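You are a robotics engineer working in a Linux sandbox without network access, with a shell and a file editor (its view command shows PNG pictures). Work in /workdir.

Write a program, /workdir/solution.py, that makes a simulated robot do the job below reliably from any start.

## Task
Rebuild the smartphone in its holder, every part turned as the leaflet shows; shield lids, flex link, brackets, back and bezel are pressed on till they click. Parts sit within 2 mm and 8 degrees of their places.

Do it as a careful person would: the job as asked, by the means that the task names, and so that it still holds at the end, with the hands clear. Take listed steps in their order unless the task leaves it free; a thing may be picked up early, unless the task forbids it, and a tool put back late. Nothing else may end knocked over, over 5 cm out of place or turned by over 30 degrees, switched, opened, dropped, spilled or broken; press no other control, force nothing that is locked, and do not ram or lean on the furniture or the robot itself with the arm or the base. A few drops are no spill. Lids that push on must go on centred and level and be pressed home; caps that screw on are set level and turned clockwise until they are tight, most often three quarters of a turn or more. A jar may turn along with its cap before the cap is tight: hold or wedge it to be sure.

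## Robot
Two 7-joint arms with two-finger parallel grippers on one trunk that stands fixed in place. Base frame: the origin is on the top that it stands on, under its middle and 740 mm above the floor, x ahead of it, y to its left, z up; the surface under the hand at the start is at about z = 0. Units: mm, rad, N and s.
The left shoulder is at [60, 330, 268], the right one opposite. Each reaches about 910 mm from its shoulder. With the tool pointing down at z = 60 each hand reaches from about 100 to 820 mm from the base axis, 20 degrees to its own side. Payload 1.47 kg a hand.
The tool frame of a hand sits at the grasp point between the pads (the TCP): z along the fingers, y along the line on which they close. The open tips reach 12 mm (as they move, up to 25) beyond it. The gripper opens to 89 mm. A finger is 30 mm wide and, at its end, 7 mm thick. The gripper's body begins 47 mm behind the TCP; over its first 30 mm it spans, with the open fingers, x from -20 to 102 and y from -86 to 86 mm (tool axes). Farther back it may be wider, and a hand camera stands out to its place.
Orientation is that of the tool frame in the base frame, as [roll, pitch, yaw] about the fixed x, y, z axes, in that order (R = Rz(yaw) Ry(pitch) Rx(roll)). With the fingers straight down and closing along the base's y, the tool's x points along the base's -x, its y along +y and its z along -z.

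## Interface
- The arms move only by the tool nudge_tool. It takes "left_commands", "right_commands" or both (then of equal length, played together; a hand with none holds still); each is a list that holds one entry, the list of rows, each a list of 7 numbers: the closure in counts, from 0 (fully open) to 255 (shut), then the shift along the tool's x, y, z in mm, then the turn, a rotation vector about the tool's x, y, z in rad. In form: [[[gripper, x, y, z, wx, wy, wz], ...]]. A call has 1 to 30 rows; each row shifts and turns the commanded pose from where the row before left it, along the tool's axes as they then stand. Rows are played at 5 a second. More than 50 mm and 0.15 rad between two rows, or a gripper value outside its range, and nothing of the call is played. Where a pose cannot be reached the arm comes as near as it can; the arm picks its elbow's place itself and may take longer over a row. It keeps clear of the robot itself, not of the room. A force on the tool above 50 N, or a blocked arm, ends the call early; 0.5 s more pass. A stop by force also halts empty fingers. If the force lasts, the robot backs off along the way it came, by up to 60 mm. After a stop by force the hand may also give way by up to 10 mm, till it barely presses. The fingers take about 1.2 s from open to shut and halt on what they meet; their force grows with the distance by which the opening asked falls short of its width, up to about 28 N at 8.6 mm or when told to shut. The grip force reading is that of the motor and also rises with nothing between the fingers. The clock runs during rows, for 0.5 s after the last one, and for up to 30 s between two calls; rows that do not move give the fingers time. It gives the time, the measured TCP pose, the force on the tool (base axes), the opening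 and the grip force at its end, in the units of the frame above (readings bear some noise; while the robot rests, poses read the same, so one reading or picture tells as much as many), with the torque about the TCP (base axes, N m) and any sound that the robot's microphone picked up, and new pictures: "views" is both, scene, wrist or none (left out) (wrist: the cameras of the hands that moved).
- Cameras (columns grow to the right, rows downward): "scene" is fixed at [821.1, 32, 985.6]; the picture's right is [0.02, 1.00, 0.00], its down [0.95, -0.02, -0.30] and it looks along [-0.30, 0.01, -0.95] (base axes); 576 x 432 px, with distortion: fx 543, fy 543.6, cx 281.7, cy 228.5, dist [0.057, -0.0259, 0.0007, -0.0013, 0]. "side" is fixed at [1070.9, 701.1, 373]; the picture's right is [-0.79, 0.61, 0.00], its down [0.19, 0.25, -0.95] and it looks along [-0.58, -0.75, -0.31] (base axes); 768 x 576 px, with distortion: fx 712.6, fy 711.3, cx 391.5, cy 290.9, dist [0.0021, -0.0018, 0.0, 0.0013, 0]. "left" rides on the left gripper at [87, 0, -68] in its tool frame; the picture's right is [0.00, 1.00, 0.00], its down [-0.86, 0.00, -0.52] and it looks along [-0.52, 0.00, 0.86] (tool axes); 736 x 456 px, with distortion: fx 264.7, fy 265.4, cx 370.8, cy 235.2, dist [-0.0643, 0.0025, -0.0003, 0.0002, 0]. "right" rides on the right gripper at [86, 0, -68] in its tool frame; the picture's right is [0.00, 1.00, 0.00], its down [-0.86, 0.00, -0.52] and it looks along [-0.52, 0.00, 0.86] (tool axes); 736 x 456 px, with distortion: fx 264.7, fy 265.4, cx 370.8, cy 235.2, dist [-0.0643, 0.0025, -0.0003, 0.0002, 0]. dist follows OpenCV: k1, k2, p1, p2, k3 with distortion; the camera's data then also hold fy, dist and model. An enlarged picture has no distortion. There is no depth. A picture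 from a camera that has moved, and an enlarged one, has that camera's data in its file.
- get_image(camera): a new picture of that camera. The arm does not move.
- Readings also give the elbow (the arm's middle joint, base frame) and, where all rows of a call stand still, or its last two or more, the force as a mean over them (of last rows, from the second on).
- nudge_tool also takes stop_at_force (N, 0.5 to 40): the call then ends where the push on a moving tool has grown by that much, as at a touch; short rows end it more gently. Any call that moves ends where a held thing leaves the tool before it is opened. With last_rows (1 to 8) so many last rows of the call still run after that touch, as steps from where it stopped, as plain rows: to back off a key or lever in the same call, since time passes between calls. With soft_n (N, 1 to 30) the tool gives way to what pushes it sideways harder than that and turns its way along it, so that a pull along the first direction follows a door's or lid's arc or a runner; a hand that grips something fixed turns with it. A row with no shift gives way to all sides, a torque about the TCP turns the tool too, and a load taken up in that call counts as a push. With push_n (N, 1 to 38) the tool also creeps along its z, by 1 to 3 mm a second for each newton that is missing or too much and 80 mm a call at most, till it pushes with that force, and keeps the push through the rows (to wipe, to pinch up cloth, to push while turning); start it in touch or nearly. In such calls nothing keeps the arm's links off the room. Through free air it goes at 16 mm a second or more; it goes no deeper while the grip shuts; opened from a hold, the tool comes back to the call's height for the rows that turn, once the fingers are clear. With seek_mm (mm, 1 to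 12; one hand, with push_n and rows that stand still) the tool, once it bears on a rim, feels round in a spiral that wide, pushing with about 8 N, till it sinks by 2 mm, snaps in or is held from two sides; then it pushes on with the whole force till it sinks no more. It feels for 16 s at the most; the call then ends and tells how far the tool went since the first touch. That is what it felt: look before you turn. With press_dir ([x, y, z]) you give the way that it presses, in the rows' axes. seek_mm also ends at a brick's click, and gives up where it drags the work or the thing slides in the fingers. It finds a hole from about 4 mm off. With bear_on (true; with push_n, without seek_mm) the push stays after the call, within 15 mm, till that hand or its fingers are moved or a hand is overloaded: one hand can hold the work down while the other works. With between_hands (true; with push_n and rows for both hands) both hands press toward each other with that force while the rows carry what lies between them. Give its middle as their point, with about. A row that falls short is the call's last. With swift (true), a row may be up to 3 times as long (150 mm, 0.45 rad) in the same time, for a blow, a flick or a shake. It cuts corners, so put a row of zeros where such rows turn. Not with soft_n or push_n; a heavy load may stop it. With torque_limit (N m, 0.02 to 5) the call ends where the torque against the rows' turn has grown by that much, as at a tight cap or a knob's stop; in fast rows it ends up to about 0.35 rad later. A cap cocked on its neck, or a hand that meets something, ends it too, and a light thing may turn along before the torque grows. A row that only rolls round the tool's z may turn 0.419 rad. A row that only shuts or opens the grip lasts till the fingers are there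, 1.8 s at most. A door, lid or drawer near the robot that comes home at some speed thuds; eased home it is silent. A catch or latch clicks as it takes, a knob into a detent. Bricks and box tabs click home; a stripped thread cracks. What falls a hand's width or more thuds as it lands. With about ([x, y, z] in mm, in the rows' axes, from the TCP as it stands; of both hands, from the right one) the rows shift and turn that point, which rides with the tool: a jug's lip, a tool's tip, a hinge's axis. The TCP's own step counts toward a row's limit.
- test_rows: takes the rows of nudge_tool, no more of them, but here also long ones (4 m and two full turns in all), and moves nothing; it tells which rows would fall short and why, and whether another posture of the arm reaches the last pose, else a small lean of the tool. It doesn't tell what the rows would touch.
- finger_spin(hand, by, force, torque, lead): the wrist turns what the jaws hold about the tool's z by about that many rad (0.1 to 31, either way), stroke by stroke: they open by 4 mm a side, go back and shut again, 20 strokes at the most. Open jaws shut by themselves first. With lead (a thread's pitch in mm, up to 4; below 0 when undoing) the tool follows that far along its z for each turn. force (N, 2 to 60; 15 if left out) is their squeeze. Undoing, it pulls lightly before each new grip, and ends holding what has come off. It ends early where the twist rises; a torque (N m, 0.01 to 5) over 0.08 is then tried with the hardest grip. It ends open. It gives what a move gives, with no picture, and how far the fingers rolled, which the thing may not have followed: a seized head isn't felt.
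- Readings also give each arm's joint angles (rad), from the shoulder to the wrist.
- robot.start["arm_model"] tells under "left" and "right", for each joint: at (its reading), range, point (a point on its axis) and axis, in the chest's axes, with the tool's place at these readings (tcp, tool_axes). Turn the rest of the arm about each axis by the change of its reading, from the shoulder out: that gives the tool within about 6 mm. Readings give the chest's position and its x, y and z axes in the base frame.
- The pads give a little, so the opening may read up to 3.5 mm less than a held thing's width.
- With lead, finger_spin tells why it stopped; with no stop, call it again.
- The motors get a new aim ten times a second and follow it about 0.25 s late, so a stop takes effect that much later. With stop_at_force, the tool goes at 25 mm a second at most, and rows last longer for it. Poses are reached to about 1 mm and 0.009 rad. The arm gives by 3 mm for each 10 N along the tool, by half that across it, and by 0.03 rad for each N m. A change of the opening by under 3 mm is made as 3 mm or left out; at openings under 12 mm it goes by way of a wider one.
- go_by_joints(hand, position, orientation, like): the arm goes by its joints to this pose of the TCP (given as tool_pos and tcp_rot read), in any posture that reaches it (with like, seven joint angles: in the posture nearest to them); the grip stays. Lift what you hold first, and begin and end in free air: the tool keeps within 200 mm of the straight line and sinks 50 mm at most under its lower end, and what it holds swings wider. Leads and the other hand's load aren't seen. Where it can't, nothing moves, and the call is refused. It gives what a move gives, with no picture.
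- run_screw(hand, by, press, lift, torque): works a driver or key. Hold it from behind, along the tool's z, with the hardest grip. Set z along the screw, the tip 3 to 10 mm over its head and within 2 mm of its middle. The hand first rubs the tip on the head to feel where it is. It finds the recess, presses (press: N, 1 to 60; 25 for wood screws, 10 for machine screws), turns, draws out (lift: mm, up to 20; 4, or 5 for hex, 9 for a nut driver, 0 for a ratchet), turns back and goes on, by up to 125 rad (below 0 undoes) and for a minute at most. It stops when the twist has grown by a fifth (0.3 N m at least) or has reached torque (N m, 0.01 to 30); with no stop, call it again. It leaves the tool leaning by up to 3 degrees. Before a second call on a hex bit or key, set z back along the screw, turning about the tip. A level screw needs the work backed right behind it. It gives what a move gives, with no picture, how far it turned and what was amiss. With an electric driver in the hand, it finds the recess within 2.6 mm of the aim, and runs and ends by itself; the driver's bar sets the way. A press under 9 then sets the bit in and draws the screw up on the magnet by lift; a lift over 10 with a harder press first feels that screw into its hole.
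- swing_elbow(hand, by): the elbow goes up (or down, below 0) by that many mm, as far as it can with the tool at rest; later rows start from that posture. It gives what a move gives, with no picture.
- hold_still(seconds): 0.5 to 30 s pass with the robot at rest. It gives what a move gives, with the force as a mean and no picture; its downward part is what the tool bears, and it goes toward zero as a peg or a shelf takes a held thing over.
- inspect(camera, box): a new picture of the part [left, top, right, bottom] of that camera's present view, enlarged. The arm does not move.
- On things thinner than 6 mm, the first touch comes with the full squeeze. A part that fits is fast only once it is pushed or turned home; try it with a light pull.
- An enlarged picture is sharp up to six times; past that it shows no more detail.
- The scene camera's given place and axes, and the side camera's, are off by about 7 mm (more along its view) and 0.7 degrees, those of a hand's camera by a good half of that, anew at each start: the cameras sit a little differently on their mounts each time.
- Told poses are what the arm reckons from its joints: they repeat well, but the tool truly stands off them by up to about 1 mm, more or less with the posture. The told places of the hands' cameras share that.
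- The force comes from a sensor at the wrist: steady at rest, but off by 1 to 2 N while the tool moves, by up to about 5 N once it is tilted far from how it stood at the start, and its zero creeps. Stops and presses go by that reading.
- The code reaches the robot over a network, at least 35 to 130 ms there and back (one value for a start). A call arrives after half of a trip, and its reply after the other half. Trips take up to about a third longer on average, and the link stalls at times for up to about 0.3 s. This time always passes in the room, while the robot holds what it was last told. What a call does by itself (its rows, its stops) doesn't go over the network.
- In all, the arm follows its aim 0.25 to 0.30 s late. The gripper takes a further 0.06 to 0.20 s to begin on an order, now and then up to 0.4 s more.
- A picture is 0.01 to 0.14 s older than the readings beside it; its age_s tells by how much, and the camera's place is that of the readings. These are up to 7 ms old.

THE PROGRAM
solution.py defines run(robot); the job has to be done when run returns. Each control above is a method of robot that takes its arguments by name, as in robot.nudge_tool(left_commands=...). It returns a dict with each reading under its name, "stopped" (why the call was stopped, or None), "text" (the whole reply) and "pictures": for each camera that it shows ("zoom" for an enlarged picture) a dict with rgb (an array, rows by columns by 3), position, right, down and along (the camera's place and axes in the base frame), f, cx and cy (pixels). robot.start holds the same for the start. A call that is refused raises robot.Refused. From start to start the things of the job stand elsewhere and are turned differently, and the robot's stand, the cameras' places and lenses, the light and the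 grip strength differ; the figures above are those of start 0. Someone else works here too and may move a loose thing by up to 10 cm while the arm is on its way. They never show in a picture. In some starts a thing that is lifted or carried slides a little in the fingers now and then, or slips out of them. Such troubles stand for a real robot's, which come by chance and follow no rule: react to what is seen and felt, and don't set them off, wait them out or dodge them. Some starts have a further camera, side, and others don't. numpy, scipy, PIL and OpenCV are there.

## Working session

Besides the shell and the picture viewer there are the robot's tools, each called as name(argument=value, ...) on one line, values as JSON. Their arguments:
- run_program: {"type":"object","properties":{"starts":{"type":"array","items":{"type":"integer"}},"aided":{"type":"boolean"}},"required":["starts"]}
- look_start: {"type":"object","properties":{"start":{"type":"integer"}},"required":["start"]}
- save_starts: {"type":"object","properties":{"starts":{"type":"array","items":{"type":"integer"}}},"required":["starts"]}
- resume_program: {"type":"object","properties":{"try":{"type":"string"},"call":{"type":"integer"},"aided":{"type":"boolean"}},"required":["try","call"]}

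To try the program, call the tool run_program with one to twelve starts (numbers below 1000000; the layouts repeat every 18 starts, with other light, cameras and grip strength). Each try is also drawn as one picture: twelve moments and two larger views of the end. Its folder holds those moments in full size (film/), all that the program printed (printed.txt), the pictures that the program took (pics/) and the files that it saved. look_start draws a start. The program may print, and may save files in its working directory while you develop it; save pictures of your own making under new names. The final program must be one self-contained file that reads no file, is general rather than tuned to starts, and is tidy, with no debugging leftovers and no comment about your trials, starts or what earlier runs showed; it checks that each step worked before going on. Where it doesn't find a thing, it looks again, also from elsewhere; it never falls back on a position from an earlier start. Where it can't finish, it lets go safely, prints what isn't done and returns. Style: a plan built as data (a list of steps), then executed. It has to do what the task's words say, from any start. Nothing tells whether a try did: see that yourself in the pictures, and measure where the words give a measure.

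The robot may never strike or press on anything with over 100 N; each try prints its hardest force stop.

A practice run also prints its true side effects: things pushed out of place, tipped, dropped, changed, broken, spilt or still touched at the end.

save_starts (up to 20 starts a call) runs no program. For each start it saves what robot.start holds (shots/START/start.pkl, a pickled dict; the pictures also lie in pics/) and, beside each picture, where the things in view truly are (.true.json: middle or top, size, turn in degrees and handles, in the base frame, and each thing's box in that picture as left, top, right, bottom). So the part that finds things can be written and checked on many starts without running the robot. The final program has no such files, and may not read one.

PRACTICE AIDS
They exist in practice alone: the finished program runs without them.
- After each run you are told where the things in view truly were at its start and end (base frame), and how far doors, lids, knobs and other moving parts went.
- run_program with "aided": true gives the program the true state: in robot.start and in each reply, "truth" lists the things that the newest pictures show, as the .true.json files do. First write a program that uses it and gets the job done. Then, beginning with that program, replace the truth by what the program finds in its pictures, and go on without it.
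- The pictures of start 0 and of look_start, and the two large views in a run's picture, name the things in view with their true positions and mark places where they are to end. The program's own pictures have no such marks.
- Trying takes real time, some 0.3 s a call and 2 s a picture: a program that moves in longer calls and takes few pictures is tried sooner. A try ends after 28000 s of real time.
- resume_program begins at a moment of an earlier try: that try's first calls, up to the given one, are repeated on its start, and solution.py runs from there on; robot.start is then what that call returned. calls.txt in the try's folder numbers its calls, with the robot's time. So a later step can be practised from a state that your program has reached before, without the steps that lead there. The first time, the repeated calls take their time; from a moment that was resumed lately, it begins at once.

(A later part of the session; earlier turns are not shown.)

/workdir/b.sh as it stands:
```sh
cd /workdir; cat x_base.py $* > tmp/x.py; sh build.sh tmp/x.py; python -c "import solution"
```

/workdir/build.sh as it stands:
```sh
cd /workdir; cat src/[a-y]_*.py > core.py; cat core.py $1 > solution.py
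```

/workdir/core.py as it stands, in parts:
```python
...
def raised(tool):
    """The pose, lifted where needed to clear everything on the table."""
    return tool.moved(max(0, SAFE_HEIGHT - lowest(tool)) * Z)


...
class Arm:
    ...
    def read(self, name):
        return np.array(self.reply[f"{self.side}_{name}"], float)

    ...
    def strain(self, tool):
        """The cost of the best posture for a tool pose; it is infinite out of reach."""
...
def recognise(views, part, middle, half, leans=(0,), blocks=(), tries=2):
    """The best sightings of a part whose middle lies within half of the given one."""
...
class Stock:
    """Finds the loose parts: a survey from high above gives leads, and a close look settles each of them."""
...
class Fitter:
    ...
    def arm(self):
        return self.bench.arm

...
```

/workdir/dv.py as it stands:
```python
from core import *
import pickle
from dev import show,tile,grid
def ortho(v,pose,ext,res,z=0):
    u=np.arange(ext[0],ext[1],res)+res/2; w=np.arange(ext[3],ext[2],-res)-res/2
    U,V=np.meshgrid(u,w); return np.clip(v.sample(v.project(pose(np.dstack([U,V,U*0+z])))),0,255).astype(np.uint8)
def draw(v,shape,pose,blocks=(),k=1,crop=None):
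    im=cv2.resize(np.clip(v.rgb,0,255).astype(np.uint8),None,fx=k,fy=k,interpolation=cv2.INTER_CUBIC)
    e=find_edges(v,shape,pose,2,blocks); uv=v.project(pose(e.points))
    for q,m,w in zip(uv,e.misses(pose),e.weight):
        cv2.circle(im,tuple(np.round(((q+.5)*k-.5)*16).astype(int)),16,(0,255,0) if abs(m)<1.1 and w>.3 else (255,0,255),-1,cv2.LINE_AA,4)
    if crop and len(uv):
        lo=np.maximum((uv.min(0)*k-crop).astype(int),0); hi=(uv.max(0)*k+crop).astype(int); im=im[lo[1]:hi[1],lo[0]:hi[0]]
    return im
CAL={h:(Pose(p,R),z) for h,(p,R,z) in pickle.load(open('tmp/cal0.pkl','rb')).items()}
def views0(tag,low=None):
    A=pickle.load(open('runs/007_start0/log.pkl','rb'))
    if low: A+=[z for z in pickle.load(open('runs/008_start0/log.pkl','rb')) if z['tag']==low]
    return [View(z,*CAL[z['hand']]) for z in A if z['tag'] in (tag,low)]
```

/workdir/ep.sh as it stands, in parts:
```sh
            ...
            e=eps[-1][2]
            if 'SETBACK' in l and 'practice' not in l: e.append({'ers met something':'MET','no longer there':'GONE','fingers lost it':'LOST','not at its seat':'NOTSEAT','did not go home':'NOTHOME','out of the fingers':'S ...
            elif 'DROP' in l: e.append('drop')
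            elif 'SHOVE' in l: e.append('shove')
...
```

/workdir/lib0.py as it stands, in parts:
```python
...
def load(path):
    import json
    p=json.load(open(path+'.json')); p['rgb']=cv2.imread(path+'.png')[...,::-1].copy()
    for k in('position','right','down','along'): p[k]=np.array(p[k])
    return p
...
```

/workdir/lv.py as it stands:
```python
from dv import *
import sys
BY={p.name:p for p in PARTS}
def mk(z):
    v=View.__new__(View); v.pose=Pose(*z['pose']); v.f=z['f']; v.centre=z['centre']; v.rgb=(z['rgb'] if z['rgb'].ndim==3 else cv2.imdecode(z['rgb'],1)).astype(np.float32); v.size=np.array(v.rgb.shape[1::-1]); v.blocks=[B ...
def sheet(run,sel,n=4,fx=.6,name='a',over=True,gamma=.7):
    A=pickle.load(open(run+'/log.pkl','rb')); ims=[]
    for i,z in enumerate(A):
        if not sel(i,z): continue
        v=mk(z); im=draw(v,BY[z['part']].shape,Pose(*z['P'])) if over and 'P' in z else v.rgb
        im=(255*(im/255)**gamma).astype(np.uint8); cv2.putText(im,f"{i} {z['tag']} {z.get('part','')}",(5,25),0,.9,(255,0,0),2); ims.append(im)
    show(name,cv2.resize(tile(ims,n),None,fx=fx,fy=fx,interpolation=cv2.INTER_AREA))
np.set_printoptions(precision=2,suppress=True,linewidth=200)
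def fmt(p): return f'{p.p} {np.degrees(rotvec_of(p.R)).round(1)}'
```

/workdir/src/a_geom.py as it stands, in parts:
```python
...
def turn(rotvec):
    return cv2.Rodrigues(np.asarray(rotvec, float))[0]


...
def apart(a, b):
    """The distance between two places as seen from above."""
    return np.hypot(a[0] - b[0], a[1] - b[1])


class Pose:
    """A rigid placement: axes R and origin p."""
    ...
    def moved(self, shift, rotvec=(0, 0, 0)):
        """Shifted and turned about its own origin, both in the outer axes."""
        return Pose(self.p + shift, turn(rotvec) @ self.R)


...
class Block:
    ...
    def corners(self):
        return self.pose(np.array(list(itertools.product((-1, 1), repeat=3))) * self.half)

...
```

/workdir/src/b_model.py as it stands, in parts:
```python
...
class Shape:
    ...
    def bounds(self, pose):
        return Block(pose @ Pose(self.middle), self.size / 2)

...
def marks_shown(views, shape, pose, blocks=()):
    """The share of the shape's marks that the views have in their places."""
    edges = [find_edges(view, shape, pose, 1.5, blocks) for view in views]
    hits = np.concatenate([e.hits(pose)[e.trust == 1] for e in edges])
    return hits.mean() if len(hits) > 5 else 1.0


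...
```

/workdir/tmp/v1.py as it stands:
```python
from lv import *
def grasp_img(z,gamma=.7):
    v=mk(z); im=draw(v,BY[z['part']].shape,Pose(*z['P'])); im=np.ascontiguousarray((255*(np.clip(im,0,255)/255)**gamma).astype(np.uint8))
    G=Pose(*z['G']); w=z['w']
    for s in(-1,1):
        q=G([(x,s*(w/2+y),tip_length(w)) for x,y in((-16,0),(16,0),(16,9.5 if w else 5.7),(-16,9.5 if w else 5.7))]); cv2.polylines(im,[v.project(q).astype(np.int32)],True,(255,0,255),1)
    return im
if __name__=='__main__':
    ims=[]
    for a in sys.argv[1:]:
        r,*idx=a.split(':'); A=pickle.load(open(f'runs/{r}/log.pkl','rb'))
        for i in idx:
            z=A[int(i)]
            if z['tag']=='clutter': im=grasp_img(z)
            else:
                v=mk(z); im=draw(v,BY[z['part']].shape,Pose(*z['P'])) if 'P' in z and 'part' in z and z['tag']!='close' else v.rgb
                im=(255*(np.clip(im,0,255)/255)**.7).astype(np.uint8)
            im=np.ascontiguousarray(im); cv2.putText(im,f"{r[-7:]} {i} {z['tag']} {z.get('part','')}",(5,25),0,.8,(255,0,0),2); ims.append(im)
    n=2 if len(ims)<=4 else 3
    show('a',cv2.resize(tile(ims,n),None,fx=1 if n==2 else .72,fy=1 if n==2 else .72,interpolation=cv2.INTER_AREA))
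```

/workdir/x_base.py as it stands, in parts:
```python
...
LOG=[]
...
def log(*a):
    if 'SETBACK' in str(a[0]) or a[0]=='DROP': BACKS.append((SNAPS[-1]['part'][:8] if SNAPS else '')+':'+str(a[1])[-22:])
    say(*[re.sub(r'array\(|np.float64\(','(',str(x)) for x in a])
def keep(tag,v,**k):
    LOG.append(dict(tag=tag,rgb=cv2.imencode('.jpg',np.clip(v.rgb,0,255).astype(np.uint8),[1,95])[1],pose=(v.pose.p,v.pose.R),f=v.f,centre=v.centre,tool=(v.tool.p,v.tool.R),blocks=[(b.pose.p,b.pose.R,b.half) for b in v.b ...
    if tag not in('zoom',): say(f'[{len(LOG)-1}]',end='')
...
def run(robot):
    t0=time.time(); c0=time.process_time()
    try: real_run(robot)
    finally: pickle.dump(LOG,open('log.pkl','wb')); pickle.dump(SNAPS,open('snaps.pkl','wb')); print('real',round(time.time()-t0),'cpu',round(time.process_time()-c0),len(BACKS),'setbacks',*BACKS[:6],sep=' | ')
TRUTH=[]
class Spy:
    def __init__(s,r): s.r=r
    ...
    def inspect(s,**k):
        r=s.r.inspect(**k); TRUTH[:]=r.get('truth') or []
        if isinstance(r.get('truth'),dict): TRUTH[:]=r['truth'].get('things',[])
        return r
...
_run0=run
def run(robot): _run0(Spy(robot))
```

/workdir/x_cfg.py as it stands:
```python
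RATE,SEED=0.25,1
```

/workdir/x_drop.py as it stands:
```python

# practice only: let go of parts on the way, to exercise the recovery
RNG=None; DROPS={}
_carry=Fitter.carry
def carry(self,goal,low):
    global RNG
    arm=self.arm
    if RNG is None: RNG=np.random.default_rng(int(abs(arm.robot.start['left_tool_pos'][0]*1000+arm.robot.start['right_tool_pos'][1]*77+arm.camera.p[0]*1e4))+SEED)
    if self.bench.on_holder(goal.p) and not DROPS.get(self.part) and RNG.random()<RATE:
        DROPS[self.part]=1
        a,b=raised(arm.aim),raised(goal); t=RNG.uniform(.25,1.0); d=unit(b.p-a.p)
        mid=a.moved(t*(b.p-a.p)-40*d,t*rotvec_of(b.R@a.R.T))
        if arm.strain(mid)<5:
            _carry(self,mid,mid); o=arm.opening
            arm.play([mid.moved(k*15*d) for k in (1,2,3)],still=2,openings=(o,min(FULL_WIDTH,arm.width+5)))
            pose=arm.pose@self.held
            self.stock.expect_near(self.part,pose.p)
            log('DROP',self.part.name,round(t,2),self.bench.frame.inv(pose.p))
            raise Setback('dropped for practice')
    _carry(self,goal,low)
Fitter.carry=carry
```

```bash
cd /workdir; cat > tmp/t_marks.py <<'E'
from lv import *
import glob,collections
out=collections.defaultdict(list)
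for r in sys.argv[1:]:
    A=pickle.load(open(r,'rb')); groups=[]
    for i,z in enumerate(A):
        if z['tag']=='close':
            if groups and groups[-1][-1]==i-1 and np.allclose(A[i-1]['P'][0],z['P'][0]): groups[-1].append(i)
            else: groups.append([i])
    for g in groups[:45]:
        z=A[g[0]]; part=BY[z['part']]
        if not part.shape.marks or len(g)<2: continue
        V=[mk(A[i]) for i in g]; place=Pose(*z['P'])(part.shape.middle)
        up=recognise(V,part,place,14,(0,))[:1]
        if not up: continue
        s=up[0]; m=marks_shown(V,part.shape,s.pose)
        t=next((A[i]['truth'] for i in g if 'truth' in A[i]),None)
        near=t and apart(t['centre'],s.middle)<5
        if s.score>.72 and m>.6: out[part.name].append(round(m,2)); continue
        dn=recognise(V,part,place,14,(np.pi,))[:1]
        print(r[5:-8],g[0],part.name,'up',round(s.score,2),'marks',round(m,2),'down',[round(d.score,2) for d in dn],'truth',t and (t['tilt'] if near else 'elsewhere'),flush=True)
print({k:(len(v),min(v)) for k,v in out.items()})
E
ls runs/03[79]*/log.pkl | wc -l; (python tmp/t_marks.py runs/039*/log.pkl > tmp/m1.txt 2>&1 &) ; timeout 560 python tmp/t_marks.py runs/037*/log.pkl > tmp/m2.txt 2>&1; cat tmp/m1.txt | cut -c1-900; cat tmp/m2.txt | awk '$0 !~ /up 0\.[012]/' | cut -c1-900 | head -90
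```

```text
18
039_start10 50 earpiece up 0.27 marks 0.15 down [0.28] truth elsewhere
039_start10 53 earpiece up 0.69 marks 0.8 down [0.47] truth 0
039_start10 143 ringer up 0.34 marks 0.8 down [0.73] truth elsewhere
039_start10 300 back up 0.34 marks 0.7 down [0.85] truth None
039_start10 329 bezel up 0.72 marks 0.85 down [0.65] truth None
039_start14 44 earpiece up 0.35 marks 0.11 down [0.4] truth elsewhere
039_start14 47 earpiece up 0.2 marks 0.0 down [0.81] truth elsewhere
039_start14 113 headphone jack up 0.42 marks 0.6 down [0.73] truth 20
039_start14 220 large shield lid up 0.64 marks 0.79 down [0.72] truth 0
039_start14 283 bezel up 0.38 marks 0.45 down [0.77] truth None
039_start16 96 charging board up 0.68 marks 0.72 down [0.6] truth 0
039_start16 119 charging board up 0.69 marks 0.71 down [0.67] truth 0
039_start16 123 charging board up 0.23 marks 0.21 down [0.34] truth elsewhere
039_start16 129 charging board up 0.22 marks 0.0 down [0.42] truth elsewhere
039_start16 171 charging board up 0.72 marks 0.91 down [0.6] truth 0
039_start17 50 earpiece up 0.17 marks 0.04 down [0.22] truth elsewhere
039_start17 144 vibration unit up 0.23 marks 0.35 down [0.3] truth elsewhere
039_start17 147 vibration unit up 0.28 marks 0.47 down [0.3] truth 90
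039_start17 152 vibration unit up 0.2 marks 0.43 down [0.27] truth 90
039_start17 157 vibration unit up 0.28 marks 0.55 down [0.37] truth 90
039_start17 162 vibration unit up 0.28 marks 0.54 down [0.37] truth 90
039_start17 166 vibration unit up 0.29 marks 0.53 down [0.32] truth 90
039_start17 171 vibration unit up 0.24 marks 0.4 down [0.34] truth 90
039_start17 175 vibration unit up 0.24 marks 0.54 down [0.24] truth elsewhere
039_start17 179 vibration unit up 0.28 marks 0.53 down [0.29] truth 90
039_start17 188 vibration unit up 0.24 marks 0.55 down [0.28] truth 90
039_start17 276 large shield lid up 0.66 marks 0.71 down [0.64] truth 0
039_start17 367 back up 0.58 marks 0.84 down [0.94] truth None
039_start3 147 antenna up 0.53 marks 0.64 down [0.69] truth 15
039_start3 152 antenna up 0.6 marks 0.57 down [0.55] truth 15
039_start3 179 fingerprint sensor up 0.66 marks 0.73 down [0.59] truth 0
039_start3 314 bezel up 0.37 marks 0.41 down [0.75] truth None
{'earpiece': (9, np.float32(0.8)), 'front camera': (6, np.float32(0.73)), 'wide camera': (7, np.float32(0.62)), 'main camera': (7, np.float32(0.74)), 'charging board': (30, np.float32(0.86)), 'headphone jack': (6, np.float32(0.92)), 'ringer': (10, np.float32(0.81)), 'vibration unit': (7, np.float32(1.0)), 'antenna': (7, np.float32(0.82)), 'fingerprint sensor': (7, np.float32(0.74)), 'main board': (5, np.float32(0.87)), 'battery': (5, np.float32(1.0)), 'small shield lid': (6, np.float32(0.79)), 'large shield lid': (8, np.float32(0.78)), 'flex link': (11, np.float32(0.75)), 'back': (6, np.float32(1.0)), 'bezel': (6, np.float32(0.82))}
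037_start37 39 earpiece up 0.35 marks 0.46 down [0.53] truth None
037_start37 130 antenna up 0.37 marks 0.8 down [0.59] truth None
037_start38 201 large shield lid up 0.71 marks 1.0 down [0.67] truth None
037_start39 71 main camera up 0.68 marks 0.76 down [0.44] truth None
037_start41 289 flex link up 0.35 marks 0.19 down [0.28] truth None
037_start43 136 ringer up 0.7 marks 0.86 down [0.54] truth None
037_start43 254 small shield lid up 0.71 marks 1.0 down [0.69] truth None
037_start43 258 small shield lid up 0.7 marks 0.81 down [0.76] truth None
037_start44 95 headphone jack up 0.38 marks 0.55 down [0.45] truth None
037_start44 243 bezel up 0.33 marks 0.41 down [0.62] truth None
037_start46 94 main camera up 0.62 marks 0.67 down [0.52] truth None
037_start47 67 main camera up 0.43 marks 0.53 down [0.43] truth None
037_start47 243 bezel up 0.34 marks 0.42 down [0.63] truth None
037_start48 69 wide camera up 0.57 marks 0.45 down [0.57] truth None
037_start48 74 wide camera up 0.6 marks 0.69 down [0.68] truth None
037_start48 112 ringer up 0.45 marks 0.56 down [0.56] truth None
037_start48 294 bezel up 0.35 marks 0.41 down [0.72] truth None
037_start50 93 headphone jack up 0.46 marks 0.69 down [0.56] truth None
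037_start50 260 back up 0.65 marks 0.76 down [0.98] truth None
037_start50 284 back up 0.7 marks 0.91 down [0.92] truth None
037_start52 108 wide camera up 0.3 marks 0.0 down [0.9] truth None
037_start52 118 wide camera up 0.32 marks 0.07 down [0.91] truth None
{'earpiece': (13, np.float32(0.81)), 'front camera': (14, np.float32(0.83)), 'wide camera': (13, np.float32(0.65)), 'main camera': (12, np.float32(0.86)), 'charging board': (11, np.float32(0.91)), 'headphone jack': (14, np.float32(0.75)), 'ringer': (12, np.float32(0.78)), 'vibration unit': (11, np.float32(1.0)), 'antenna': (28, np.float32(0.8)), 'fingerprint sensor': (9, np.float32(0.78)), 'main board': (9, np.float32(0.87)), 'battery': (11, np.float32(0.82)), 'small shield lid': (18, np.float32(0.67)), 'large shield lid': (7, np.float32(0.83)), 'flex link': (12, np.float32(0.89)), 'back': (20, np.float32(0.88)), 'bezel': (5, np.float32(0.76))}
```

```bash
cd /workdir; python - <<'E'
s=open('x_base.py').read()
s=s.replace('''        r=s.r.inspect(**k); TRUTH''','''        if time.time()-T0[0]>CAP[0]: raise RuntimeError('practice time cap')
        r=s.r.inspect(**k); TRUTH''')
s=s.replace("TRUTH=[]\n","TRUTH=[]; T0=[time.time()]; CAP=[7000]\n")
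s=s.replace("def run(robot): _run0(Spy(robot))","def run(robot): T0[0]=time.time(); _run0(Spy(robot))")
s=s.replace("cv2.imencode('.jpg',np.clip(v.rgb,0,255).astype(np.uint8),[1,95])","cv2.imencode('.jpg',np.clip(v.rgb,0,255).astype(np.uint8),[1,92])")
s=s.replace("finally: pickle.dump(LOG,open('log.pkl','wb'));","finally: [pickle.dump(LOG[i:i+400],open(f'log{i//400}.pkl','wb')) for i in range(0,len(LOG),400)];")
open('x_base.py','w').write(s)
s=open('x_drop.py').read()
s=s.replace("        if arm.strain(mid)<5:\n","""        if RNG.random()<TILT:
            for p in RNG.permutation([-1.1,-.9,-.7]):
                m2=raised(mid@Pose(R=turn(-p*Y))); m2=m2.moved(max(0,40-self.part.shape.bounds(m2@self.held).corners()[:,2].min())*Z)
                if arm.strain(m2)<3: mid=m2; break
        if arm.strain(mid)<5:
""")
s+='''
ATTEMPTS=10
_carry_out=carry_out
def carry_out(step):
    t=_carry_out(step)
    if t and step[0].startswith('fit') and 'main board' not in step[0]:
        log('GAVE UP',step[0],t); print('gave up',step[0],t); return None
    return t
_searches=Stock.searches
Stock.searches=lambda s,p,l:_searches(s,p,l)[:10]
'''
open('x_drop.py','w').write(s)
s=open('lv.py').read()
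s=s.replace("def mk(z):","def loadlog(run):\n    import glob\n    return [z for f in sorted(glob.glob(run+'/log*.pkl'),key=lambda f:(len(f),f)) for z in pickle.load(open(f,'rb'))]\ndef mk(z):").replace("A=pickle.load(open(run+'/log.pkl','rb'))","A=loadlog(run)")
open('lv.py','w').write(s)
s=open('tmp/v1.py').read().replace("A=pickle.load(open(f'runs/{r}/log.pkl','rb'))","A=loadlog(f'runs/{r}')"); open('tmp/v1.py','w').write(s)
s=open('ep.sh').read().replace("            elif 'DROP' in l","            elif 'GAVE UP' in l: e.append('GAVEUP')\n            elif 'DROP' in l").replace("'slid in the fingers':'SLID!'}","'slid in the fingers':'SLID!','cannot get at it':'HOPELESS'}").replace("'slid in the fingers') if k","'slid in the fingers','cannot get at it') if k"); open('ep.sh','w').write(s)
E
echo "RATE,SEED,TILT=0.45,2,0.35" > x_cfg.py; sh b.sh x_cfg.py x_drop.py; python chk.py
```

```text
unknown attrs ['Refused', 'default_rng', 'exc_info', 'go_by_joints', 'nudge_tool', 'permutation', 'process_time', 'start', 'sub', 'time', 'uniform']
unused []
```

```bash
cd /workdir && ls && cat b.sh && wc -l src/*.py solution.py && python chk.py
```

```text
b.sh
build.sh
chk.py
core.py
dev.py
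dv.py
e1.py
ed.py
ep.sh
fit_cal.py
fit_frame.py
l.sh
lg.sh
lib0.py
lv.py
m_cal.py
m_leaf.py
m_parts.py
m_parts2.py
m_parts3.py
mkres.py
old
pics
runs
shots
solution.py
src
start0
sv.py
t1.py
t2.py
t_seat.py
tmp
x_all.py
x_base.py
x_cal.py
x_cap.py
x_cfg.py
x_drop.py
x_grip.py
x_ins.py
x_lean.py
x_lib.py
x_none.py
x_probe.py
x_rel.py
x_resume.py
x_sur.py
cd /workdir; cat x_base.py $* > tmp/x.py; sh build.sh tmp/x.py; python -c "import solution"
   170 src/a_geom.py
   269 src/b_model.py
   166 src/c_parts.py
    64 src/d_0kin.py
   269 src/d_arm.py
   211 src/e_sight.py
   176 src/f_grasp.py
   215 src/g_bench.py
   225 src/h_stock.py
   454 src/i_job.py
    70 src/j_plan.py
  2379 solution.py
  4668 total
unknown attrs ['Refused', 'default_rng', 'exc_info', 'go_by_joints', 'nudge_tool', 'permutation', 'process_time', 'start', 'sub', 'time', 'uniform']
unused []
```

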